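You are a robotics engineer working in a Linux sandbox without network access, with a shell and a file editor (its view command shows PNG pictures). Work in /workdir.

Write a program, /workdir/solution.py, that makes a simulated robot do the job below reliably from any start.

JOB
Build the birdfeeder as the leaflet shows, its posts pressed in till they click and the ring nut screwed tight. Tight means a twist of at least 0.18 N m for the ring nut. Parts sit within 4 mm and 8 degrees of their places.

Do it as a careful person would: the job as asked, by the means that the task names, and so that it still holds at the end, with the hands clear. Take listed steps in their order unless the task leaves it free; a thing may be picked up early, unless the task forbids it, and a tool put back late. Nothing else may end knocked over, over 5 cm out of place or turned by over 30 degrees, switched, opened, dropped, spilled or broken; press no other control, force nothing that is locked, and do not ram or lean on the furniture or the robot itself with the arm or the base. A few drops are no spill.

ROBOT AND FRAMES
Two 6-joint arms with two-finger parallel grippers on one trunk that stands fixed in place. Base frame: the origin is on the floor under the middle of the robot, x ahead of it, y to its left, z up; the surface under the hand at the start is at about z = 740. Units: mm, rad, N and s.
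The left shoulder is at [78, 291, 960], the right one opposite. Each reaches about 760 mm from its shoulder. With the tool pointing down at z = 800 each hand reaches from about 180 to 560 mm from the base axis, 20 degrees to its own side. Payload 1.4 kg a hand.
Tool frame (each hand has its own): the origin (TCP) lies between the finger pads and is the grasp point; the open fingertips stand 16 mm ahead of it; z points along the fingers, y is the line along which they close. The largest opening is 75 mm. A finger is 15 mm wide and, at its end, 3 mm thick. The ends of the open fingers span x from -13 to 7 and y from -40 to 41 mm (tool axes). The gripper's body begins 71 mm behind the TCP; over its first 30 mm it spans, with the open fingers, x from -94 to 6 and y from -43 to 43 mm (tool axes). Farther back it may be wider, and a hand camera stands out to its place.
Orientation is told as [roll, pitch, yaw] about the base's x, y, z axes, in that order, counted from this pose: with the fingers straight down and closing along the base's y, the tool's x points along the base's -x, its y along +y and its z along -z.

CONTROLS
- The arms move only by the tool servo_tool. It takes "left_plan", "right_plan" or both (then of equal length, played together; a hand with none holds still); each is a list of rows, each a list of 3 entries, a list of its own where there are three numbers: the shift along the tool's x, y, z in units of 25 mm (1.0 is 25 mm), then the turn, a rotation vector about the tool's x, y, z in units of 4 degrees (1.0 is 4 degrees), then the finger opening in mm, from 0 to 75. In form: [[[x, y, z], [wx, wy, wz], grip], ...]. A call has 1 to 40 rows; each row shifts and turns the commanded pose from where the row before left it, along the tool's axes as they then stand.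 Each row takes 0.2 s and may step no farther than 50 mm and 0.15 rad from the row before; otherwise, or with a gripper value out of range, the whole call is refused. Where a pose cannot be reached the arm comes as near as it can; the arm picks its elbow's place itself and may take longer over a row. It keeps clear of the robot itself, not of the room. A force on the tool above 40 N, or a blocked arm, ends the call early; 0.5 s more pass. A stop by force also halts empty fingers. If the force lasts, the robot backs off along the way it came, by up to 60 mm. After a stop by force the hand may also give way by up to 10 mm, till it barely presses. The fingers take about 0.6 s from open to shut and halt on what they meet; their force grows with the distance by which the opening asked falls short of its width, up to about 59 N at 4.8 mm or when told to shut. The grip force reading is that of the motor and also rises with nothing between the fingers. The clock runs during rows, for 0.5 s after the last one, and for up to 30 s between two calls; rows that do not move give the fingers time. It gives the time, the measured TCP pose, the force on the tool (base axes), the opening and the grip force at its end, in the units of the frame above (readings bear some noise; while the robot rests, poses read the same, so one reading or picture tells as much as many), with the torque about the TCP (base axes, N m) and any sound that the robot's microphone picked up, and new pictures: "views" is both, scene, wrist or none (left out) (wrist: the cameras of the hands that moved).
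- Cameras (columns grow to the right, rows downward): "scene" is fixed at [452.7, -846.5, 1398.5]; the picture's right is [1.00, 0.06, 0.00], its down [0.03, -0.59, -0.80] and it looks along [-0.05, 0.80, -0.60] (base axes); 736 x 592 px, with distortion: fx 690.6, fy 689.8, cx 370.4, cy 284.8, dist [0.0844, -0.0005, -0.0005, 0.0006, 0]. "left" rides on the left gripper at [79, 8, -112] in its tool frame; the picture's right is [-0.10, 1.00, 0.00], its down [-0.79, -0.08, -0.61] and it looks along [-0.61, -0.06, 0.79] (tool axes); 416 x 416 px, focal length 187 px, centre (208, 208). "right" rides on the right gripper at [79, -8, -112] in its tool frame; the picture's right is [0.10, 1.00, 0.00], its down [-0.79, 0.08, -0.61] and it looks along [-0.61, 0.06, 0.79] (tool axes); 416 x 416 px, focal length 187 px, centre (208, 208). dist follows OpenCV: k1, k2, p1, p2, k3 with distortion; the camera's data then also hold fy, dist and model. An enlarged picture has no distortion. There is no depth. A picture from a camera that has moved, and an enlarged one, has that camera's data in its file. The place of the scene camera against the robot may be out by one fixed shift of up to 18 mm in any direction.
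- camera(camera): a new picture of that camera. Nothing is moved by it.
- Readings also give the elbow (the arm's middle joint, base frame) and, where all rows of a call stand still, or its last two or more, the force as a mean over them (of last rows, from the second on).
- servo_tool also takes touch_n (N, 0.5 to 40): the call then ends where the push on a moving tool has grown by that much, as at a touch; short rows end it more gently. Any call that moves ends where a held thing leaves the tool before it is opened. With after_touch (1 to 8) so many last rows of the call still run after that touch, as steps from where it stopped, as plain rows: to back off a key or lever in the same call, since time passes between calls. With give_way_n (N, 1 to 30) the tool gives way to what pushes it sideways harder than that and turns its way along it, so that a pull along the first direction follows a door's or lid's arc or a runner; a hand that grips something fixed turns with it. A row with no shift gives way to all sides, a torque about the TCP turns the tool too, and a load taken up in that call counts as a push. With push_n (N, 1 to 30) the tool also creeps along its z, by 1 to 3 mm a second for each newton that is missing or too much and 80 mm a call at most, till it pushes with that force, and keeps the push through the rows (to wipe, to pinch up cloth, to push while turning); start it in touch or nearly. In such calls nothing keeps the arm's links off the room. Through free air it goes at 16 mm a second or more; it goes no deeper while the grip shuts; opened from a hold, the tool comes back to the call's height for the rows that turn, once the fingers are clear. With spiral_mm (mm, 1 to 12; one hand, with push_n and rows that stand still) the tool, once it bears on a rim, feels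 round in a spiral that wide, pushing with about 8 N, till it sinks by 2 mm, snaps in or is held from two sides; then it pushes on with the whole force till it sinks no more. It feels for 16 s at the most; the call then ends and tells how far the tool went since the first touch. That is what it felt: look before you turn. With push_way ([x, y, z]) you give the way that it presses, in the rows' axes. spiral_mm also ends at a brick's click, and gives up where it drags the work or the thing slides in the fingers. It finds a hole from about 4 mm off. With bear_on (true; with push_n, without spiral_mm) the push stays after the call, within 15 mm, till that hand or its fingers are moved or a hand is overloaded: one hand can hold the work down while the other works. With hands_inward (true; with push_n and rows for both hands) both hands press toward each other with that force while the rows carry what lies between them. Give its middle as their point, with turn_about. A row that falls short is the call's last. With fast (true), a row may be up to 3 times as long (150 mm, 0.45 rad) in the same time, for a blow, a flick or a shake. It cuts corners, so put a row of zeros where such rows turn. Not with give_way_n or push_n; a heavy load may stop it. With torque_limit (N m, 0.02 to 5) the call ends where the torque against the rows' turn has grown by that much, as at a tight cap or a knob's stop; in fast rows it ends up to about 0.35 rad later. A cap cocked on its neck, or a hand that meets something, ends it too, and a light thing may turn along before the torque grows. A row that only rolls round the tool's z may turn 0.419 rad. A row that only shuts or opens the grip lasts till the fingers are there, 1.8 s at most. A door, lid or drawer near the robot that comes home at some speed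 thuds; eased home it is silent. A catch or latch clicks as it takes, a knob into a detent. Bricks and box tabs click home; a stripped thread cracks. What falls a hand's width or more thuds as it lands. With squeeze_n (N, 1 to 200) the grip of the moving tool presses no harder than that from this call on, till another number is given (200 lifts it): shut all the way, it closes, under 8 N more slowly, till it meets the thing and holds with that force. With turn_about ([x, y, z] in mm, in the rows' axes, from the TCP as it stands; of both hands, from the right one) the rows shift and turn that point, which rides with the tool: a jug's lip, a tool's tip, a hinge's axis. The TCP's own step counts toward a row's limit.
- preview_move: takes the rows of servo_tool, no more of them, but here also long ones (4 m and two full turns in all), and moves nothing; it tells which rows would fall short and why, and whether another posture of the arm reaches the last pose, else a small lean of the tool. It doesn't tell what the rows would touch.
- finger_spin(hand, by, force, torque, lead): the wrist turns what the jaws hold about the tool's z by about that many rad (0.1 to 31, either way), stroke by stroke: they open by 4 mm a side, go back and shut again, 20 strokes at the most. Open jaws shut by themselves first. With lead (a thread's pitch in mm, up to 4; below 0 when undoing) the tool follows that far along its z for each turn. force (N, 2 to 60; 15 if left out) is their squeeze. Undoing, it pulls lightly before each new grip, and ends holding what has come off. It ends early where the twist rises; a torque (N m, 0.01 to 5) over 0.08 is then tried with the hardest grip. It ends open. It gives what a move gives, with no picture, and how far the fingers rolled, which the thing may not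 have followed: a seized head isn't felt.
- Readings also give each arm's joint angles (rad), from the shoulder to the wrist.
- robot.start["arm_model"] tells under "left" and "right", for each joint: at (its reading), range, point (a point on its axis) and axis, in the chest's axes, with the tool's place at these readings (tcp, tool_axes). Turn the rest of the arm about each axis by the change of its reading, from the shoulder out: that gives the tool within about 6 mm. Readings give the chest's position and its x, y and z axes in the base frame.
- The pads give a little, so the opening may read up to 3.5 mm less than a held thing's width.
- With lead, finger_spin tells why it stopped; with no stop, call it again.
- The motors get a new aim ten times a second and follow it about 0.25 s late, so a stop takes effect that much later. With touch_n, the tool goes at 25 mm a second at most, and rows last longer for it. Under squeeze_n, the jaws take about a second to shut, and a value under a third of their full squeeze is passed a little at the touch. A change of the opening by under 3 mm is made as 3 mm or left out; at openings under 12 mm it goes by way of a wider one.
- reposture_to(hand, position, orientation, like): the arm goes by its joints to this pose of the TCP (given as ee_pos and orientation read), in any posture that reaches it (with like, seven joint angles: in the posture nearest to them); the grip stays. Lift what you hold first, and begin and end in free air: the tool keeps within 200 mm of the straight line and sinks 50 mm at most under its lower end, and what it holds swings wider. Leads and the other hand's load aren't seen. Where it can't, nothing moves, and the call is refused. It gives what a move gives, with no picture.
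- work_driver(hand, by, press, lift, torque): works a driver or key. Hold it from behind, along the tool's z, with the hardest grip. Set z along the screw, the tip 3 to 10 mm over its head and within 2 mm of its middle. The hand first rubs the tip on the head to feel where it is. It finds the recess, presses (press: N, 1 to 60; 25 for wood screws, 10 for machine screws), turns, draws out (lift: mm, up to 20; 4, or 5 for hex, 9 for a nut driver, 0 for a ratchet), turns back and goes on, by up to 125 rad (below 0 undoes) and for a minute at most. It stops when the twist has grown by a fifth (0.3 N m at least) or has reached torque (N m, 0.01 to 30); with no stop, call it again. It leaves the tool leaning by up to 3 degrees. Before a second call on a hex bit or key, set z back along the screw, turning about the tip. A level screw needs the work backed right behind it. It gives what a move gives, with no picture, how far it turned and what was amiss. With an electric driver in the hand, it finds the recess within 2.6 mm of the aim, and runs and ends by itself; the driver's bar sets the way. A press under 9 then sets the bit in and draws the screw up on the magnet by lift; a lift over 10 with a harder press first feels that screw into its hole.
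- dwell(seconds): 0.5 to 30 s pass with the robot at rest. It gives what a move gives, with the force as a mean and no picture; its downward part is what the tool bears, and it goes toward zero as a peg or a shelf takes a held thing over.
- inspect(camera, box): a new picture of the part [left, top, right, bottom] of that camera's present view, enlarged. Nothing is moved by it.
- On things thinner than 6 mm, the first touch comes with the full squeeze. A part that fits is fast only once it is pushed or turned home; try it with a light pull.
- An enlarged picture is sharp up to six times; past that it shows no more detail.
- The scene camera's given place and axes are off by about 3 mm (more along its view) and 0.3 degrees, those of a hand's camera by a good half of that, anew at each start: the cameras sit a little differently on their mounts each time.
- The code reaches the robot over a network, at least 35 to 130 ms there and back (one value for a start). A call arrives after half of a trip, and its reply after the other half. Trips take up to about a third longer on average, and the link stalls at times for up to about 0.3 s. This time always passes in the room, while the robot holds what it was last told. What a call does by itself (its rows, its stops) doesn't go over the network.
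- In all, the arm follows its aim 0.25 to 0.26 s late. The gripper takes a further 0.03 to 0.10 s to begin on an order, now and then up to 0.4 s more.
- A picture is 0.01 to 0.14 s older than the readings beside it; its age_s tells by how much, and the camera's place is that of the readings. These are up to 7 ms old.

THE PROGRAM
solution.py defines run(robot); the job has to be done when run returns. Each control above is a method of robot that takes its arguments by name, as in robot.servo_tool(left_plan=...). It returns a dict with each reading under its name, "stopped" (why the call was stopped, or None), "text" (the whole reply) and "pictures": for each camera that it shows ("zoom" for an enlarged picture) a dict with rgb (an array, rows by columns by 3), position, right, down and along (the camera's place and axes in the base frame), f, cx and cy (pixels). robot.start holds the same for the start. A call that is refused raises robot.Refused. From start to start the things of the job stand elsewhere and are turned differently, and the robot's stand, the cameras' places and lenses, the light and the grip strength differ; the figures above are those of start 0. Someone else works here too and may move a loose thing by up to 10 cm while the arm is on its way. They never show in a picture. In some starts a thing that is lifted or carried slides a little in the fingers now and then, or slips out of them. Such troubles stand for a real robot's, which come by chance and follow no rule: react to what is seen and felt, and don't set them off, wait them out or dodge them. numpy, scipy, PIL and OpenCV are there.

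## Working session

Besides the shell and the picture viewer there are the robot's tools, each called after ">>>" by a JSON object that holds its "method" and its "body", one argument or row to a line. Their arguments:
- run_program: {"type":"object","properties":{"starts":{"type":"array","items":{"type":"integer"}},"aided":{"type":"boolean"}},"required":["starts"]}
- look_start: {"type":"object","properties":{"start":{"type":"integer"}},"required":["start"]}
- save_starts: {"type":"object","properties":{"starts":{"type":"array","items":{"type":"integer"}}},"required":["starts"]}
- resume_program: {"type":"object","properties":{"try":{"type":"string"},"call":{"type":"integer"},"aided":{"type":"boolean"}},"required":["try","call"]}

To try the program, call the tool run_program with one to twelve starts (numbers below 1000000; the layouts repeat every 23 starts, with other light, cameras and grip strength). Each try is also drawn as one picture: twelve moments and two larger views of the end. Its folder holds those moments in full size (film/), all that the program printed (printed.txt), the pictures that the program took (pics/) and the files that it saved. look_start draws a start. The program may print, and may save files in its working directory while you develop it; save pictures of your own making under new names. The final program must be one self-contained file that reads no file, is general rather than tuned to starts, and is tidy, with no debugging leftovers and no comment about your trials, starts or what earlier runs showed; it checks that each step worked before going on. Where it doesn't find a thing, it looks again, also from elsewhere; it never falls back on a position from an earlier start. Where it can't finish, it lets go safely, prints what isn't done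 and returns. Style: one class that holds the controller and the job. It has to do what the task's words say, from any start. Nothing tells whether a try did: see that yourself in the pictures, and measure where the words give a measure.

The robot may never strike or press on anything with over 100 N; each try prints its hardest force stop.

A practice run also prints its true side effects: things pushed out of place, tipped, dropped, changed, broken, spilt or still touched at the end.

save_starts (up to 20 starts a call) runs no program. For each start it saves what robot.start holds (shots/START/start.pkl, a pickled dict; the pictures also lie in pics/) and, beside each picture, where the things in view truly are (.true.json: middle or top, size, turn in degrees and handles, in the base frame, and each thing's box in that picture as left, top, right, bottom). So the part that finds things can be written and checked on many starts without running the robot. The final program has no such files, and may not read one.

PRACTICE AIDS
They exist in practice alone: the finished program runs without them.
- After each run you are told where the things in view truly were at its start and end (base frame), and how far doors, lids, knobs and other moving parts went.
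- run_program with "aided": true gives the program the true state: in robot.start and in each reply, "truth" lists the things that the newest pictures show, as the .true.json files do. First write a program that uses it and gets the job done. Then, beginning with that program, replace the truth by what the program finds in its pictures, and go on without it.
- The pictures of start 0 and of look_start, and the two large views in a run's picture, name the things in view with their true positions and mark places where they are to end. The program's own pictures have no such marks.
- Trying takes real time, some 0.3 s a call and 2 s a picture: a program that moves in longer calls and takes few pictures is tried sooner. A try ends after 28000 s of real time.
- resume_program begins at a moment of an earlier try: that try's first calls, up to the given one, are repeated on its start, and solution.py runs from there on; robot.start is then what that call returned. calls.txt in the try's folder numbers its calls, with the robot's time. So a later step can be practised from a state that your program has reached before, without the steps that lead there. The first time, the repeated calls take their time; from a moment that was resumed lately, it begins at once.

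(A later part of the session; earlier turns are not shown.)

>>> {"method": "run_program", "body": {
  "starts": [155,166,159,144,141,145,147,148,128,129,131,161]
}}

```text
start 155: the program ran to its end; ended at 1504 s after 1001 calls; force stops 0; side effects: none; picture: runs/081_start155/film.png
truly, at the start (base frame, mm): birdfeeder base middle [481.0, 0.0, 851.0], turned -90.0 degrees; seed cone middle [508.0, 186.0, 761.0], turned -112.0 degrees; amber pane middle [490.0, -238.0, 798.0], turned -94.0 degrees; bird perch middle [385.0, -222.0, 765.0], turned -94.0 degrees; amber pane middle [481.0, -362.0, 798.0], turned -94.0 degrees; bird perch middle [610.0, -252.0, 761.0], turned -93.0 degrees; amber pane middle [439.0, -234.0, 798.0], turned -94.0 degrees; bird perch middle [305.0, 75.0, 761.0], turned 126.0 degrees; amber pane middle [429.0, -358.0, 798.0], turned -94.0 degrees; bird perch middle [729.0, -374.0, 761.0], turned -108.0 degrees; jelly cup middle [649.0, 86.0, 753.0], turned 87.0 degrees; jelly cup middle [355.0, 163.0, 753.0], turned -149.0 degrees; top frame middle [367.0, 428.0, 746.0], turned 106.0 degrees; birdfeeder roof middle [578.0, 358.0, 773.0], turned 64.0 degrees; roof washer middle [289.0, 166.0, 742.0], turned 125.0 degrees; corner post middle [551.0, -200.0, 812.0], turned -94.0 degrees
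truly, at the end (base frame, mm): birdfeeder base middle [476.0, -1.0, 851.0], turned -94.0 degrees; seed cone middle [476.0, -1.0, 769.0], turned -133.0 degrees; amber pane middle [430.0, 1.0, 818.0], turned -94.0 degrees; bird perch middle [484.0, 106.0, 769.0], turned 176.0 degrees; amber pane middle [473.0, -46.0, 818.0], turned -4.0 degrees; bird perch middle [468.0, -108.0, 769.0], turned 176.0 degrees; amber pane middle [521.0, -5.0, 818.0], turned -94.0 degrees; bird perch middle [583.0, -10.0, 769.0], turned 86.0 degrees; amber pane middle [478.0, 44.0, 818.0], turned -4.0 degrees; bird perch middle [369.0, 7.0, 769.0], turned -94.0 degrees; jelly cup middle [402.0, 82.0, 761.0], turned 98.0 degrees; jelly cup middle [391.0, -74.0, 761.0], turned -168.0 degrees; birdfeeder roof middle [476.0, -2.0, 913.0], turned -5.0 degrees; roof washer middle [475.0, -2.0, 948.0], turned 166.0 degrees; corner post middle [427.0, -43.0, 816.0], turned -94.0 degrees; corner post middle [517.0, -50.0, 816.0], turned -4.0 degrees
The birdfeeder is built.

start 166: the program ran to its end; ended at 1645 s after 1029 calls; force stops 0; side effects: none; picture: runs/081_start166/film.png
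truly, at the start (base frame, mm): birdfeeder base middle [430.0, 62.0, 851.0], turned 95.0 degrees; seed cone middle [621.0, 207.0, 761.0], turned -121.0 degrees; amber pane middle [480.0, -178.0, 798.0], turned -91.0 degrees; bird perch middle [607.0, 53.0, 761.0], turned 102.0 degrees; amber pane middle [478.0, -302.0, 798.0], turned -91.0 degrees; bird perch middle [629.0, -185.0, 761.0], turned -95.0 degrees; amber pane middle [428.0, -178.0, 798.0], turned -91.0 degrees; bird perch middle [331.0, -108.0, 761.0], turned 28.0 degrees; amber pane middle [426.0, -302.0, 798.0], turned -91.0 degrees; bird perch middle [398.0, -402.0, 761.0], turned -5.0 degrees; jelly cup middle [643.0, -36.0, 753.0], turned -176.0 degrees; jelly cup middle [463.0, 251.0, 753.0], turned 58.0 degrees; top frame middle [395.0, 468.0, 746.0], turned -90.0 degrees; birdfeeder roof middle [685.0, 387.0, 773.0], turned 56.0 degrees; roof washer middle [269.0, 102.0, 742.0], turned 79.0 degrees; corner post middle [538.0, -136.0, 812.0], turned -91.0 degrees
truly, at the end (base frame, mm): birdfeeder base middle [439.0, 62.0, 851.0], turned 90.0 degrees; bird perch middle [439.0, 169.0, 769.0], turned 180.0 degrees; amber pane middle [394.0, 62.0, 818.0], turned -90.0 degrees; bird perch middle [332.0, 63.0, 769.0], turned -90.0 degrees; bird perch middle [545.0, 62.0, 769.0], turned -90.0 degrees; amber pane middle [439.0, 17.0, 818.0], turned 180.0 degrees; bird perch middle [438.0, -45.0, 769.0], turned 0.0 degrees; jelly cup middle [517.0, -17.0, 761.0], turned -162.0 degrees; birdfeeder roof middle [440.0, 61.0, 913.0], turned 0.0 degrees; roof washer middle [439.0, 62.0, 948.0], turned 140.0 degrees; corner post middle [394.0, 17.0, 816.0], turned -90.0 degrees; corner post middle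 [394.0, 107.0, 816.0], turned -90.0 degrees; corner post middle [484.0, 17.0, 816.0], turned 0.0 degrees; ring nut middle [439.0, 62.0, 973.0], turned 83.0 degrees; parts holder middle [431.0, -240.0, 749.0], turned -91.0 degrees
Setback: the roof does not sit well.
Setback: the nut did not come up with the hand.
The birdfeeder is built.

start 159: the program ran to its end; ended at 1517 s after 1018 calls; force stops 0; side effects: none; picture: runs/081_start159/film.png
truly, at the start (base frame, mm): birdfeeder base middle [471.0, -54.0, 851.0], turned -84.0 degrees; seed cone middle [595.0, 156.0, 761.0], turned -79.0 degrees; amber pane middle [523.0, -283.0, 798.0], turned -90.0 degrees; bird perch middle [307.0, -247.0, 761.0], turned 129.0 degrees; amber pane middle [523.0, -407.0, 798.0], turned -90.0 degrees; bird perch middle [331.0, -417.0, 761.0], turned -73.0 degrees; amber pane middle [471.0, -283.0, 798.0], turned -90.0 degrees; bird perch middle [289.0, -6.0, 761.0], turned 57.0 degrees; amber pane middle [471.0, -407.0, 798.0], turned -90.0 degrees; bird perch middle [664.0, -359.0, 761.0], turned 49.0 degrees; jelly cup middle [481.0, 185.0, 753.0], turned 21.0 degrees; jelly cup middle [645.0, 2.0, 753.0], turned 108.0 degrees; top frame middle [364.0, 277.0, 746.0], turned 82.0 degrees; birdfeeder roof middle [560.0, 359.0, 773.0], turned 16.0 degrees; roof washer middle [520.0, 118.0, 742.0], turned -60.0 degrees; corner post middle [580.0, -240.0, 812.0], turned -90.0 degrees
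truly, at the end (base frame, mm): birdfeeder base middle [471.0, -53.0, 851.0], turned -85.0 degrees; amber pane middle [474.0, -99.0, 818.0], turned 5.0 degrees; bird perch middle [479.0, -160.0, 769.0], turned 5.0 degrees; bird perch middle [578.0, -45.0, 769.0], turned 95.0 degrees; bird perch middle [364.0, -62.0, 769.0], turned 95.0 degrees; jelly cup middle [399.0, -140.0, 761.0], turned -19.0 degrees; jelly cup middle [386.0, 19.0, 761.0], turned 115.0 degrees; birdfeeder roof middle [470.0, -53.0, 913.0], turned 5.0 degrees; roof washer middle [471.0, -54.0, 948.0], turned -87.0 degrees; corner post middle [519.0, -95.0, 816.0], turned 4.0 degrees; corner post middle [430.0, -102.0, 816.0], turned -85.0 degrees; ring nut middle [470.0, -54.0, 973.0], turned -137.0 degrees; parts holder middle [475.0, -345.0, 749.0], turned -90.0 degrees
Setback: the roof was not where it had been.
The birdfeeder is built.

start 144: the program ran to its end; ended at 1637 s after 1124 calls; force stops 0; side effects: none; picture: runs/081_start144/film.png
truly, at the start (base frame, mm): birdfeeder base middle [479.0, -10.0, 851.0], turned 91.0 degrees; seed cone middle [426.0, 209.0, 761.0], turned -15.0 degrees; amber pane middle [473.0, -233.0, 798.0], turned -90.0 degrees; bird perch middle [630.0, -496.0, 761.0], turned 118.0 degrees; amber pane middle [473.0, -357.0, 798.0], turned -90.0 degrees; bird perch middle [264.0, -448.0, 761.0], turned -13.0 degrees; amber pane middle [421.0, -233.0, 798.0], turned -90.0 degrees; bird perch middle [658.0, -347.0, 761.0], turned -81.0 degrees; amber pane middle [421.0, -357.0, 798.0], turned -90.0 degrees; bird perch middle [492.0, -507.0, 761.0], turned -121.0 degrees; jelly cup middle [554.0, 166.0, 753.0], turned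 -107.0 degrees; jelly cup middle [244.0, 68.0, 753.0], turned -40.0 degrees; top frame middle [333.0, 448.0, 746.0], turned -90.0 degrees; birdfeeder roof middle [589.0, 342.0, 773.0], turned -164.0 degrees; roof washer middle [330.0, 144.0, 742.0], turned -100.0 degrees; corner post middle [530.0, -190.0, 812.0], turned -90.0 degrees
truly, at the end (base frame, mm): birdfeeder base middle [490.0, 1.0, 851.0], turned 81.0 degrees; amber pane middle [446.0, 8.0, 818.0], turned -99.0 degrees; bird perch middle [506.0, 107.0, 769.0], turned 171.0 degrees; amber pane middle [483.0, -43.0, 818.0], turned -8.0 degrees; bird perch middle [475.0, -103.0, 770.0], turned -9.0 degrees; amber pane middle [535.0, -5.0, 818.0], turned -98.0 degrees; bird perch middle [384.0, 17.0, 769.0], turned 81.0 degrees; amber pane middle [496.0, 46.0, 818.0], turned -9.0 degrees; bird perch middle [596.0, -15.0, 769.0], turned -99.0 degrees; jelly cup middle [579.0, 68.0, 761.0], turned -131.0 degrees; jelly cup middle [556.0, -88.0, 761.0], turned -77.0 degrees; birdfeeder roof middle [491.0, 1.0, 913.0], turned 170.0 degrees; roof washer middle [491.0, 1.0, 948.0], turned -79.0 degrees; corner post middle [439.0, -36.0, 816.0], turned -99.0 degrees; corner post middle [528.0, -50.0, 816.0], turned -7.0 degrees; corner post middle [541.0, 39.0, 816.0], turned -100.0 degrees
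Setback: the roof cannot be made out.
The birdfeeder is built.

start 141: the program ran to its end; ended at 1386 s after 957 calls; force stops 0; side effects: none; picture: runs/081_start141/film.png
truly, at the start (base frame, mm): birdfeeder base middle [440.0, 4.0, 851.0], turned 178.0 degrees; seed cone middle [614.0, 95.0, 761.0], turned -104.0 degrees; amber pane middle [473.0, -233.0, 798.0], turned -90.0 degrees; bird perch middle [627.0, -221.0, 761.0], turned 79.0 degrees; amber pane middle [473.0, -357.0, 798.0], turned -90.0 degrees; bird perch middle [617.0, -455.0, 761.0], turned 180.0 degrees; amber pane middle [421.0, -233.0, 798.0], turned -90.0 degrees; bird perch middle [442.0, -510.0, 761.0], turned 17.0 degrees; amber pane middle [421.0, -357.0, 798.0], turned -90.0 degrees; bird perch middle [275.0, -488.0, 761.0], turned 140.0 degrees; jelly cup middle [609.0, -74.0, 753.0], turned 143.0 degrees; jelly cup middle [298.0, 194.0, 753.0], turned 105.0 degrees; top frame middle [311.0, 375.0, 746.0], turned 95.0 degrees; birdfeeder roof middle [607.0, 387.0, 773.0], turned 65.0 degrees; roof washer middle [372.0, 216.0, 742.0], turned 47.0 degrees; corner post middle [530.0, -190.0, 812.0], turned -90.0 degrees
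truly, at the end (base frame, mm): birdfeeder base middle [442.0, 1.0, 851.0], turned 177.0 degrees; seed cone middle [442.0, 0.0, 769.0], turned -122.0 degrees; amber pane middle [398.0, 3.0, 818.0], turned -93.0 degrees; bird perch middle [335.0, 6.0, 769.0], turned 87.0 degrees; amber pane middle [440.0, -45.0, 818.0], turned -3.0 degrees; bird perch middle [447.0, 108.0, 769.0], turned 177.0 degrees; amber pane middle [487.0, -2.0, 818.0], turned -93.0 degrees; bird perch middle [549.0, -5.0, 769.0], turned 87.0 degrees; amber pane middle [444.0, 46.0, 818.0], turned -3.0 degrees; bird perch middle [437.0, -106.0, 769.0], turned 177.0 degrees; jelly cup middle [366.0, 84.0, 761.0], turned 69.0 degrees; jelly cup middle [524.0, 76.0, 761.0], turned 103.0 degrees; birdfeeder roof middle [443.0, 0.0, 913.0], turned -4.0 degrees; roof washer middle [443.0, 1.0, 948.0], turned -62.0 degrees; corner post middle [395.0, -42.0, 816.0], turned -93.0 degrees; corner post middle [485.0, -47.0, 816.0], turned -3.0 degrees
The birdfeeder is built.

start 145: the program ran to its end; ended at 1514 s after 988 calls; force stops 0; side effects: none; picture: runs/081_start145/film.png
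truly, at the start (base frame, mm): birdfeeder base middle [350.0, 23.0, 851.0], turned -91.0 degrees; seed cone middle [559.0, 175.0, 761.0], turned -175.0 degrees; amber pane middle [453.0, -221.0, 798.0], turned -88.0 degrees; bird perch middle [619.0, -354.0, 761.0], turned -72.0 degrees; amber pane middle [458.0, -345.0, 798.0], turned -88.0 degrees; bird perch middle [352.0, -356.0, 765.0], turned -88.0 degrees; amber pane middle [401.0, -222.0, 798.0], turned -88.0 degrees; bird perch middle [280.0, -174.0, 761.0], turned 56.0 degrees; amber pane middle [406.0, -346.0, 798.0], turned -88.0 degrees; bird perch middle [242.0, -327.0, 761.0], turned -81.0 degrees; jelly cup middle [569.0, -94.0, 753.0], turned 18.0 degrees; jelly cup middle [354.0, 199.0, 753.0], turned -95.0 degrees; top frame middle [308.0, 368.0, 746.0], turned 133.0 degrees; birdfeeder roof middle [618.0, 351.0, 773.0], turned 99.0 degrees; roof washer middle [494.0, 221.0, 742.0], turned 118.0 degrees; corner post middle [509.0, -176.0, 812.0], turned -88.0 degrees
truly, at the end (base frame, mm): birdfeeder base middle [352.0, 26.0, 851.0], turned -94.0 degrees; amber pane middle [349.0, -19.0, 818.0], turned 176.0 degrees; bird perch middle [246.0, 34.0, 769.0], turned 86.0 degrees; bird perch middle [459.0, 19.0, 769.0], turned 86.0 degrees; bird perch middle [345.0, -81.0, 769.0], turned -4.0 degrees; amber pane middle [355.0, 71.0, 818.0], turned -4.0 degrees; bird perch middle [360.0, 132.0, 769.0], turned -4.0 degrees; jelly cup middle [268.0, -47.0, 761.0], turned -16.0 degrees; jelly cup middle [279.0, 111.0, 761.0], turned -145.0 degrees; top frame middle [353.0, 25.0, 880.0], turned 176.0 degrees; birdfeeder roof middle [352.0, 25.0, 913.0], turned -5.0 degrees; roof washer middle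 [352.0, 25.0, 948.0], turned 91.0 degrees; corner post middle [401.0, 68.0, 816.0], turned -95.0 degrees; corner post middle [304.0, -16.0, 816.0], turned -94.0 degrees; corner post middle [394.0, -22.0, 816.0], turned -93.0 degrees; ring nut middle [353.0, 26.0, 973.0], turned -57.0 degrees
Setback: the left arm was stopped on its way.
The birdfeeder is built.

start 147: the program ran to its end; ended at 1511 s after 1034 calls; force stops 0; side effects: none; picture: runs/081_start147/film.png
truly, at the start (base frame, mm): birdfeeder base middle [418.0, -60.0, 851.0], turned 175.0 degrees; seed cone middle [404.0, 134.0, 761.0], turned 75.0 degrees; amber pane middle [473.0, -283.0, 798.0], turned -90.0 degrees; bird perch middle [431.0, -509.0, 761.0], turned 41.0 degrees; amber pane middle [473.0, -407.0, 798.0], turned -90.0 degrees; bird perch middle [737.0, -428.0, 761.0], turned 159.0 degrees; amber pane middle [421.0, -283.0, 798.0], turned -90.0 degrees; bird perch middle [247.0, -154.0, 761.0], turned -87.0 degrees; amber pane middle [421.0, -407.0, 798.0], turned -90.0 degrees; bird perch middle [249.0, -311.0, 761.0], turned 57.0 degrees; jelly cup middle [286.0, 180.0, 753.0], turned -159.0 degrees; jelly cup middle [577.0, 127.0, 753.0], turned -162.0 degrees; top frame middle [334.0, 298.0, 746.0], turned -12.0 degrees; birdfeeder roof middle [548.0, 335.0, 773.0], turned -142.0 degrees; roof washer middle [226.0, 76.0, 742.0], turned 91.0 degrees; corner post middle [530.0, -240.0, 812.0], turned -90.0 degrees
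truly, at the end (base frame, mm): birdfeeder base middle [470.0, -55.0, 851.0], turned 170.0 degrees; amber pane middle [426.0, -47.0, 818.0], turned -100.0 degrees; bird perch middle [489.0, 51.0, 769.0], turned -10.0 degrees; amber pane middle [463.0, -99.0, 818.0], turned -10.0 degrees; bird perch middle [365.0, -37.0, 769.0], turned -100.0 degrees; amber pane middle [514.0, -62.0, 818.0], turned 80.0 degrees; bird perch middle [576.0, -73.0, 769.0], turned -100.0 degrees; amber pane middle [478.0, -10.0, 818.0], turned -10.0 degrees; bird perch middle [452.0, -160.0, 769.0], turned -10.0 degrees; jelly cup middle [562.0, 10.0, 761.0], turned -167.0 degrees; jelly cup middle [406.0, 36.0, 761.0], turned 143.0 degrees; birdfeeder roof middle [471.0, -55.0, 913.0], turned 170.0 degrees; roof washer middle [471.0, -55.0, 948.0], turned 21.0 degrees; corner post middle [507.0, -107.0, 816.0], turned -10.0 degrees; corner post middle [522.0, -18.0, 816.0], turned -101.0 degrees; corner post middle [434.0, -3.0, 816.0], turned -99.0 degrees
The birdfeeder is built.

start 148: the program ran to its end; ended at 1449 s after 1006 calls; force stops 0; side effects: none; picture: runs/081_start148/film.png
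truly, at the start (base frame, mm): birdfeeder base middle [364.0, 47.0, 851.0], turned -92.0 degrees; seed cone middle [273.0, 245.0, 761.0], turned -45.0 degrees; amber pane middle [473.0, -183.0, 798.0], turned -90.0 degrees; bird perch middle [213.0, -82.0, 761.0], turned -97.0 degrees; amber pane middle [473.0, -307.0, 798.0], turned -90.0 degrees; bird perch middle [650.0, -405.0, 761.0], turned 39.0 degrees; amber pane middle [421.0, -183.0, 798.0], turned -90.0 degrees; bird perch middle [258.0, -316.0, 761.0], turned 80.0 degrees; amber pane middle [421.0, -307.0, 798.0], turned -90.0 degrees; bird perch middle [443.0, -466.0, 746.0], turned -177.0 degrees; jelly cup middle [608.0, 107.0, 753.0], turned 29.0 degrees; jelly cup middle [595.0, -9.0, 753.0], turned 57.0 degrees; top frame middle [420.0, 509.0, 746.0], turned 126.0 degrees; birdfeeder roof middle [634.0, 456.0, 773.0], turned -72.0 degrees; roof washer middle [519.0, 160.0, 742.0], turned 99.0 degrees; corner post middle [530.0, -140.0, 812.0], turned -90.0 degrees
truly, at the end (base frame, mm): birdfeeder base middle [370.0, 37.0, 851.0], turned -97.0 degrees; amber pane middle [375.0, 82.0, 818.0], turned 173.0 degrees; bird perch middle [357.0, -70.0, 769.0], turned -7.0 degrees; amber pane middle [326.0, 42.0, 818.0], turned 83.0 degrees; bird perch middle [383.0, 143.0, 769.0], turned -7.0 degrees; amber pane middle [415.0, 32.0, 818.0], turned -97.0 degrees; amber pane middle [365.0, -7.0, 818.0], turned -7.0 degrees; bird perch middle [264.0, 49.0, 769.0], turned 84.0 degrees; jelly cup middle [301.0, 125.0, 761.0], turned -50.0 degrees; jelly cup middle [282.0, -32.0, 761.0], turned 67.0 degrees; birdfeeder roof middle [371.0, 37.0, 913.0], turned -97.0 degrees; roof washer middle [371.0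, 37.0, 948.0], turned 78.0 degrees; corner post middle [420.0, 76.0, 816.0], turned 173.0 degrees; corner post middle [320.0, -2.0, 816.0], turned -96.0 degrees; corner post middle [410.0, -13.0, 816.0], turned -97.0 degrees; corner post middle [331.0, 87.0, 816.0], turned -7.0 degrees
The birdfeeder is built.

start 128: the program ran to its end; ended at 1420 s after 941 calls; force stops 0; side effects: none; picture: runs/081_start128/film.png
truly, at the start (base frame, mm): birdfeeder base middle [417.0, 86.0, 851.0], turned -84.0 degrees; seed cone middle [273.0, 298.0, 761.0], turned -72.0 degrees; amber pane middle [423.0, -183.0, 798.0], turned -90.0 degrees; bird perch middle [365.0, -76.0, 761.0], turned 10.0 degrees; amber pane middle [423.0, -307.0, 798.0], turned -90.0 degrees; bird perch middle [239.0, -257.0, 764.0], turned 142.0 degrees; amber pane middle [371.0, -183.0, 798.0], turned -90.0 degrees; bird perch middle [224.0, -126.0, 761.0], turned -60.0 degrees; amber pane middle [371.0, -307.0, 798.0], turned -90.0 degrees; bird perch middle [466.0, -447.0, 761.0], turned 150.0 degrees; jelly cup middle [432.0, 280.0, 753.0], turned -6.0 degrees; jelly cup middle [209.0, 58.0, 753.0], turned 47.0 degrees; top frame middle [296.0, 458.0, 746.0], turned 173.0 degrees; birdfeeder roof middle [565.0, 435.0, 773.0], turned 148.0 degrees; roof washer middle [205.0, 180.0, 742.0], turned 38.0 degrees; corner post middle [480.0, -140.0, 812.0], turned -90.0 degrees
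truly, at the end (base frame, mm): birdfeeder base middle [414.0, 88.0, 851.0], turned -85.0 degrees; amber pane middle [418.0, 42.0, 818.0], turned -175.0 degrees; bird perch middle [521.0, 96.0, 769.0], turned -85.0 degrees; amber pane middle [369.0, 84.0, 818.0], turned -85.0 degrees; bird perch middle [406.0, 194.0, 769.0], turned 5.0 degrees; bird perch middle [422.0, -19.0, 769.0], turned -175.0 degrees; jelly cup middle [330.0, 160.0, 761.0], turned 157.0 degrees; birdfeeder roof middle [415.0, 87.0, 913.0], turned 93.0 degrees; roof washer middle [414.0, 87.0, 948.0], turned 71.0 degrees; corner post middle [456.0, 136.0, 816.0], turned -85.0 degrees; corner post middle [373.0, 39.0, 816.0], turned -85.0 degrees; corner post middle [463.0, 46.0, 816.0], turned 4.0 degrees; corner post middle [366.0, 129.0, 816.0], turned -85.0 degrees; ring nut middle [414.0, 88.0, 973.0], turned 152.0 degrees; parts holder middle [375.0, -245.0, 749.0], turned -90.0 degrees
The birdfeeder is built.

start 129: the program ran to its end; ended at 1472 s after 965 calls; force stops 0; side effects: none; picture: runs/081_start129/film.png
truly, at the start (base frame, mm): birdfeeder base middle [340.0, 2.0, 851.0], turned -93.0 degrees; seed cone middle [570.0, -64.0, 761.0], turned -33.0 degrees; amber pane middle [436.0, -226.0, 798.0], turned -77.0 degrees; bird perch middle [331.0, -242.0, 765.0], turned -77.0 degrees; amber pane middle [464.0, -347.0, 798.0], turned -77.0 degrees; bird perch middle [595.0, -216.0, 761.0], turned -100.0 degrees; amber pane middle [385.0, -238.0, 798.0], turned -77.0 degrees; bird perch middle [223.0, -290.0, 746.0], turned -68.0 degrees; amber pane middle [413.0, -358.0, 798.0], turned -77.0 degrees; bird perch middle [306.0, -453.0, 761.0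], turned -31.0 degrees; jelly cup middle [522.0, 42.0, 753.0], turned -95.0 degrees; jelly cup middle [557.0, 220.0, 753.0], turned 118.0 degrees; top frame middle [351.0, 336.0, 746.0], turned 27.0 degrees; birdfeeder roof middle [558.0, 450.0, 773.0], turned -102.0 degrees; roof washer middle [632.0, 47.0, 742.0], turned 77.0 degrees; corner post middle [482.0, -171.0, 812.0], turned -77.0 degrees
truly, at the end (base frame, mm): birdfeeder base middle [336.0, 2.0, 851.0], turned -97.0 degrees; seed cone middle [336.0, 2.0, 769.0], turned -69.0 degrees; amber pane middle [331.0, -42.0, 818.0], turned -7.0 degrees; bird perch middle [442.0, -11.0, 769.0], turned 83.0 degrees; amber pane middle [342.0, 47.0, 818.0], turned -7.0 degrees; bird perch middle [324.0, -103.0, 769.0], turned 173.0 degrees; amber pane middle [381.0, -3.0, 818.0], turned 83.0 degrees; jelly cup middle [268.0, 91.0, 761.0], turned -145.0 degrees; jelly cup middle [425.0, 71.0, 761.0], turned -40.0 degrees; birdfeeder roof middle [336.0, 1.0, 913.0], turned 172.0 degrees; roof washer middle [336.0, 2.0, 948.0], turned 54.0 degrees; corner post middle [387.0, 42.0, 816.0], turned -7.0 degrees; corner post middle [376.0, -48.0, 816.0], turned -97.0 degrees; corner post middle [286.0, -37.0, 816.0], turned -97.0 degrees; corner post middle [297.0, 53.0, 816.0], turned -7.0 degrees; ring nut middle [337.0, 2.0, 973.0], turned -81.0 degrees
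The birdfeeder is built.

start 131: the program ran to its end; ended at 1516 s after 974 calls; force stops 0; side effects: none; picture: runs/081_start131/film.png
truly, at the start (base frame, mm): birdfeeder base middle [435.0, -50.0, 851.0], turned -90.0 degrees; seed cone middle [267.0, 51.0, 761.0], turned -95.0 degrees; amber pane middle [483.0, -286.0, 798.0], turned -90.0 degrees; bird perch middle [257.0, -467.0, 761.0], turned -119.0 degrees; amber pane middle [483.0, -410.0, 798.0], turned -90.0 degrees; bird perch middle [350.0, -516.0, 761.0], turned 118.0 degrees; amber pane middle [431.0, -285.0, 798.0], turned -90.0 degrees; bird perch middle [608.0, -260.0, 761.0], turned 85.0 degrees; amber pane middle [431.0, -409.0, 798.0], turned -90.0 degrees; bird perch middle [486.0, -524.0, 761.0], turned -177.0 degrees; jelly cup middle [593.0, 44.0, 753.0], turned -2.0 degrees; jelly cup middle [598.0, -150.0, 753.0], turned -142.0 degrees; top frame middle [290.0, 325.0, 746.0], turned -86.0 degrees; birdfeeder roof middle [497.0, 217.0, 773.0], turned -12.0 degrees; roof washer middle [283.0, 116.0, 742.0], turned 11.0 degrees; corner post middle [541.0, -243.0, 812.0], turned -90.0 degrees
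truly, at the end (base frame, mm): birdfeeder base middle [440.0, -47.0, 851.0], turned -91.0 degrees; amber pane middle [395.0, -47.0, 818.0], turned -91.0 degrees; bird perch middle [547.0, -49.0, 769.0], turned 89.0 degrees; amber pane middle [439.0, -92.0, 818.0], turned -1.0 degrees; bird perch middle [333.0, -46.0, 769.0], turned 89.0 degrees; bird perch middle [438.0, -155.0, 769.0], turned 179.0 degrees; jelly cup middle [363.0, 33.0, 761.0], turned -33.0 degrees; jelly cup middle [360.0, -124.0, 761.0], turned -97.0 degrees; birdfeeder roof middle [440.0, -48.0, 913.0], turned 2.0 degrees; roof washer middle [441.0, -48.0, 948.0], turned -17.0 degrees; corner post middle [484.0, -93.0, 816.0], turned -2.0 degrees; corner post middle [486.0, -3.0, 816.0], turned -91.0 degrees; corner post middle [396.0, -1.0, 816.0], turned -91.0 degrees; corner post middle [394.0, -91.0, 816.0], turned -91.0 degrees; ring nut middle [440.0, -47.0, 973.0], turned 68.0 degrees; parts holder middle [435.0, -347.0, 749.0], turned -90.0 degrees
The birdfeeder is built.

start 161: the program ran to its end; ended at 1460 s after 982 calls; force stops 0; side effects: none; picture: runs/081_start161/film.png
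truly, at the start (base frame, mm): birdfeeder base middle [435.0, 100.0, 851.0], turned -90.0 degrees; seed cone middle [310.0, 356.0, 761.0], turned 91.0 degrees; amber pane middle [468.0, -137.0, 798.0], turned -91.0 degrees; bird perch middle [251.0, -178.0, 761.0], turned -146.0 degrees; amber pane middle [467.0, -261.0, 798.0], turned -91.0 degrees; bird perch middle [589.0, 35.0, 761.0], turned -104.0 degrees; amber pane middle [416.0, -137.0, 798.0], turned -91.0 degrees; bird perch middle [252.0, 0.0, 761.0], turned -43.0 degrees; amber pane middle [415.0, -261.0, 798.0], turned -91.0 degrees; bird perch middle [654.0, -365.0, 761.0], turned -112.0 degrees; jelly cup middle [609.0, 178.0, 753.0], turned 144.0 degrees; jelly cup middle [259.0, 202.0, 753.0], turned -123.0 degrees; top frame middle [291.0, 491.0, 746.0], turned -169.0 degrees; birdfeeder roof middle [606.0, 424.0, 773.0], turned -77.0 degrees; roof washer middle [252.0, 98.0, 742.0], turned 177.0 degrees; corner post middle [526.0, -95.0, 812.0], turned -91.0 degrees
truly, at the end (base frame, mm): birdfeeder base middle [437.0, 100.0, 851.0], turned -90.0 degrees; amber pane middle [437.0, 145.0, 818.0], turned -1.0 degrees; bird perch middle [544.0, 100.0, 769.0], turned -90.0 degrees; amber pane middle [392.0, 100.0, 818.0], turned -91.0 degrees; bird perch middle [437.0, -7.0, 769.0], turned 180.0 degrees; amber pane middle [482.0, 100.0, 818.0], turned -90.0 degrees; amber pane middle [436.0, 55.0, 818.0], turned 180.0 degrees; bird perch middle [330.0, 100.0, 769.0], turned -90.0 degrees; jelly cup middle [359.0, 179.0, 761.0], turned 134.0 degrees; jelly cup middle [357.0, 22.0, 761.0], turned -3.0 degrees; birdfeeder roof middle [438.0, 100.0, 913.0], turned -92.0 degrees; roof washer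 middle [436.0, 101.0, 948.0], turned -109.0 degrees; corner post middle [482.0, 145.0, 816.0], turned 180.0 degrees; corner post middle [392.0, 55.0, 816.0], turned 0.0 degrees; corner post middle [392.0, 145.0, 816.0], turned -90.0 degrees; corner post middle [482.0, 54.0, 816.0], turned 0.0 degrees
Setback: the roof does not slide home.
The birdfeeder is built.
```

```bash
cd /workdir; cmp solution.py dev/solution081.py && cmp solution.py runs/081_start161/solution.py && echo same; ls runs/081_start147/film; python3 - <<'E'
import glob,cv2,numpy as np,os
A=[];B=[]
for s in (155,166,159,144,141,145,147,148,128,129,131,161):
    r='/workdir/runs/081_start%d'%s
    f=sorted(glob.glob(r+'/film/[0-9]*s.png'))[-1]
    im=cv2.resize(cv2.imread(f),(460,370),interpolation=cv2.INTER_AREA); cv2.putText(im,str(s),(5,22),0,0.7,(0,0,255),2); A.append(im)
    g=sorted(glob.glob(r+'/pics/*zoom.png'),key=lambda f:int(os.path.basename(f).split('_')[0]))[-1]
    im=cv2.resize(cv2.imread(g)[::-1,::-1],(280,280),interpolation=cv2.INTER_AREA); cv2.putText(im,str(s),(5,22),0,0.7,(0,0,255),2); B.append(im)
cv2.imwrite('/workdir/pics/a.png',np.vstack([np.hstack(A[i:i+4]) for i in (0,4,8)]))
cv2.imwrite('/workdir/pics/b.png',np.vstack([np.hstack(B[i:i+6]) for i in (0,6)]))
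E
```

```text
same
00_0s.png
01_52s.png
02_97s.png
03_164s.png
04_238s.png
05_367s.png
06_507s.png
07_737s.png
08_868s.png
09_1072s.png
10_1261s.png
11_1511s.png
```

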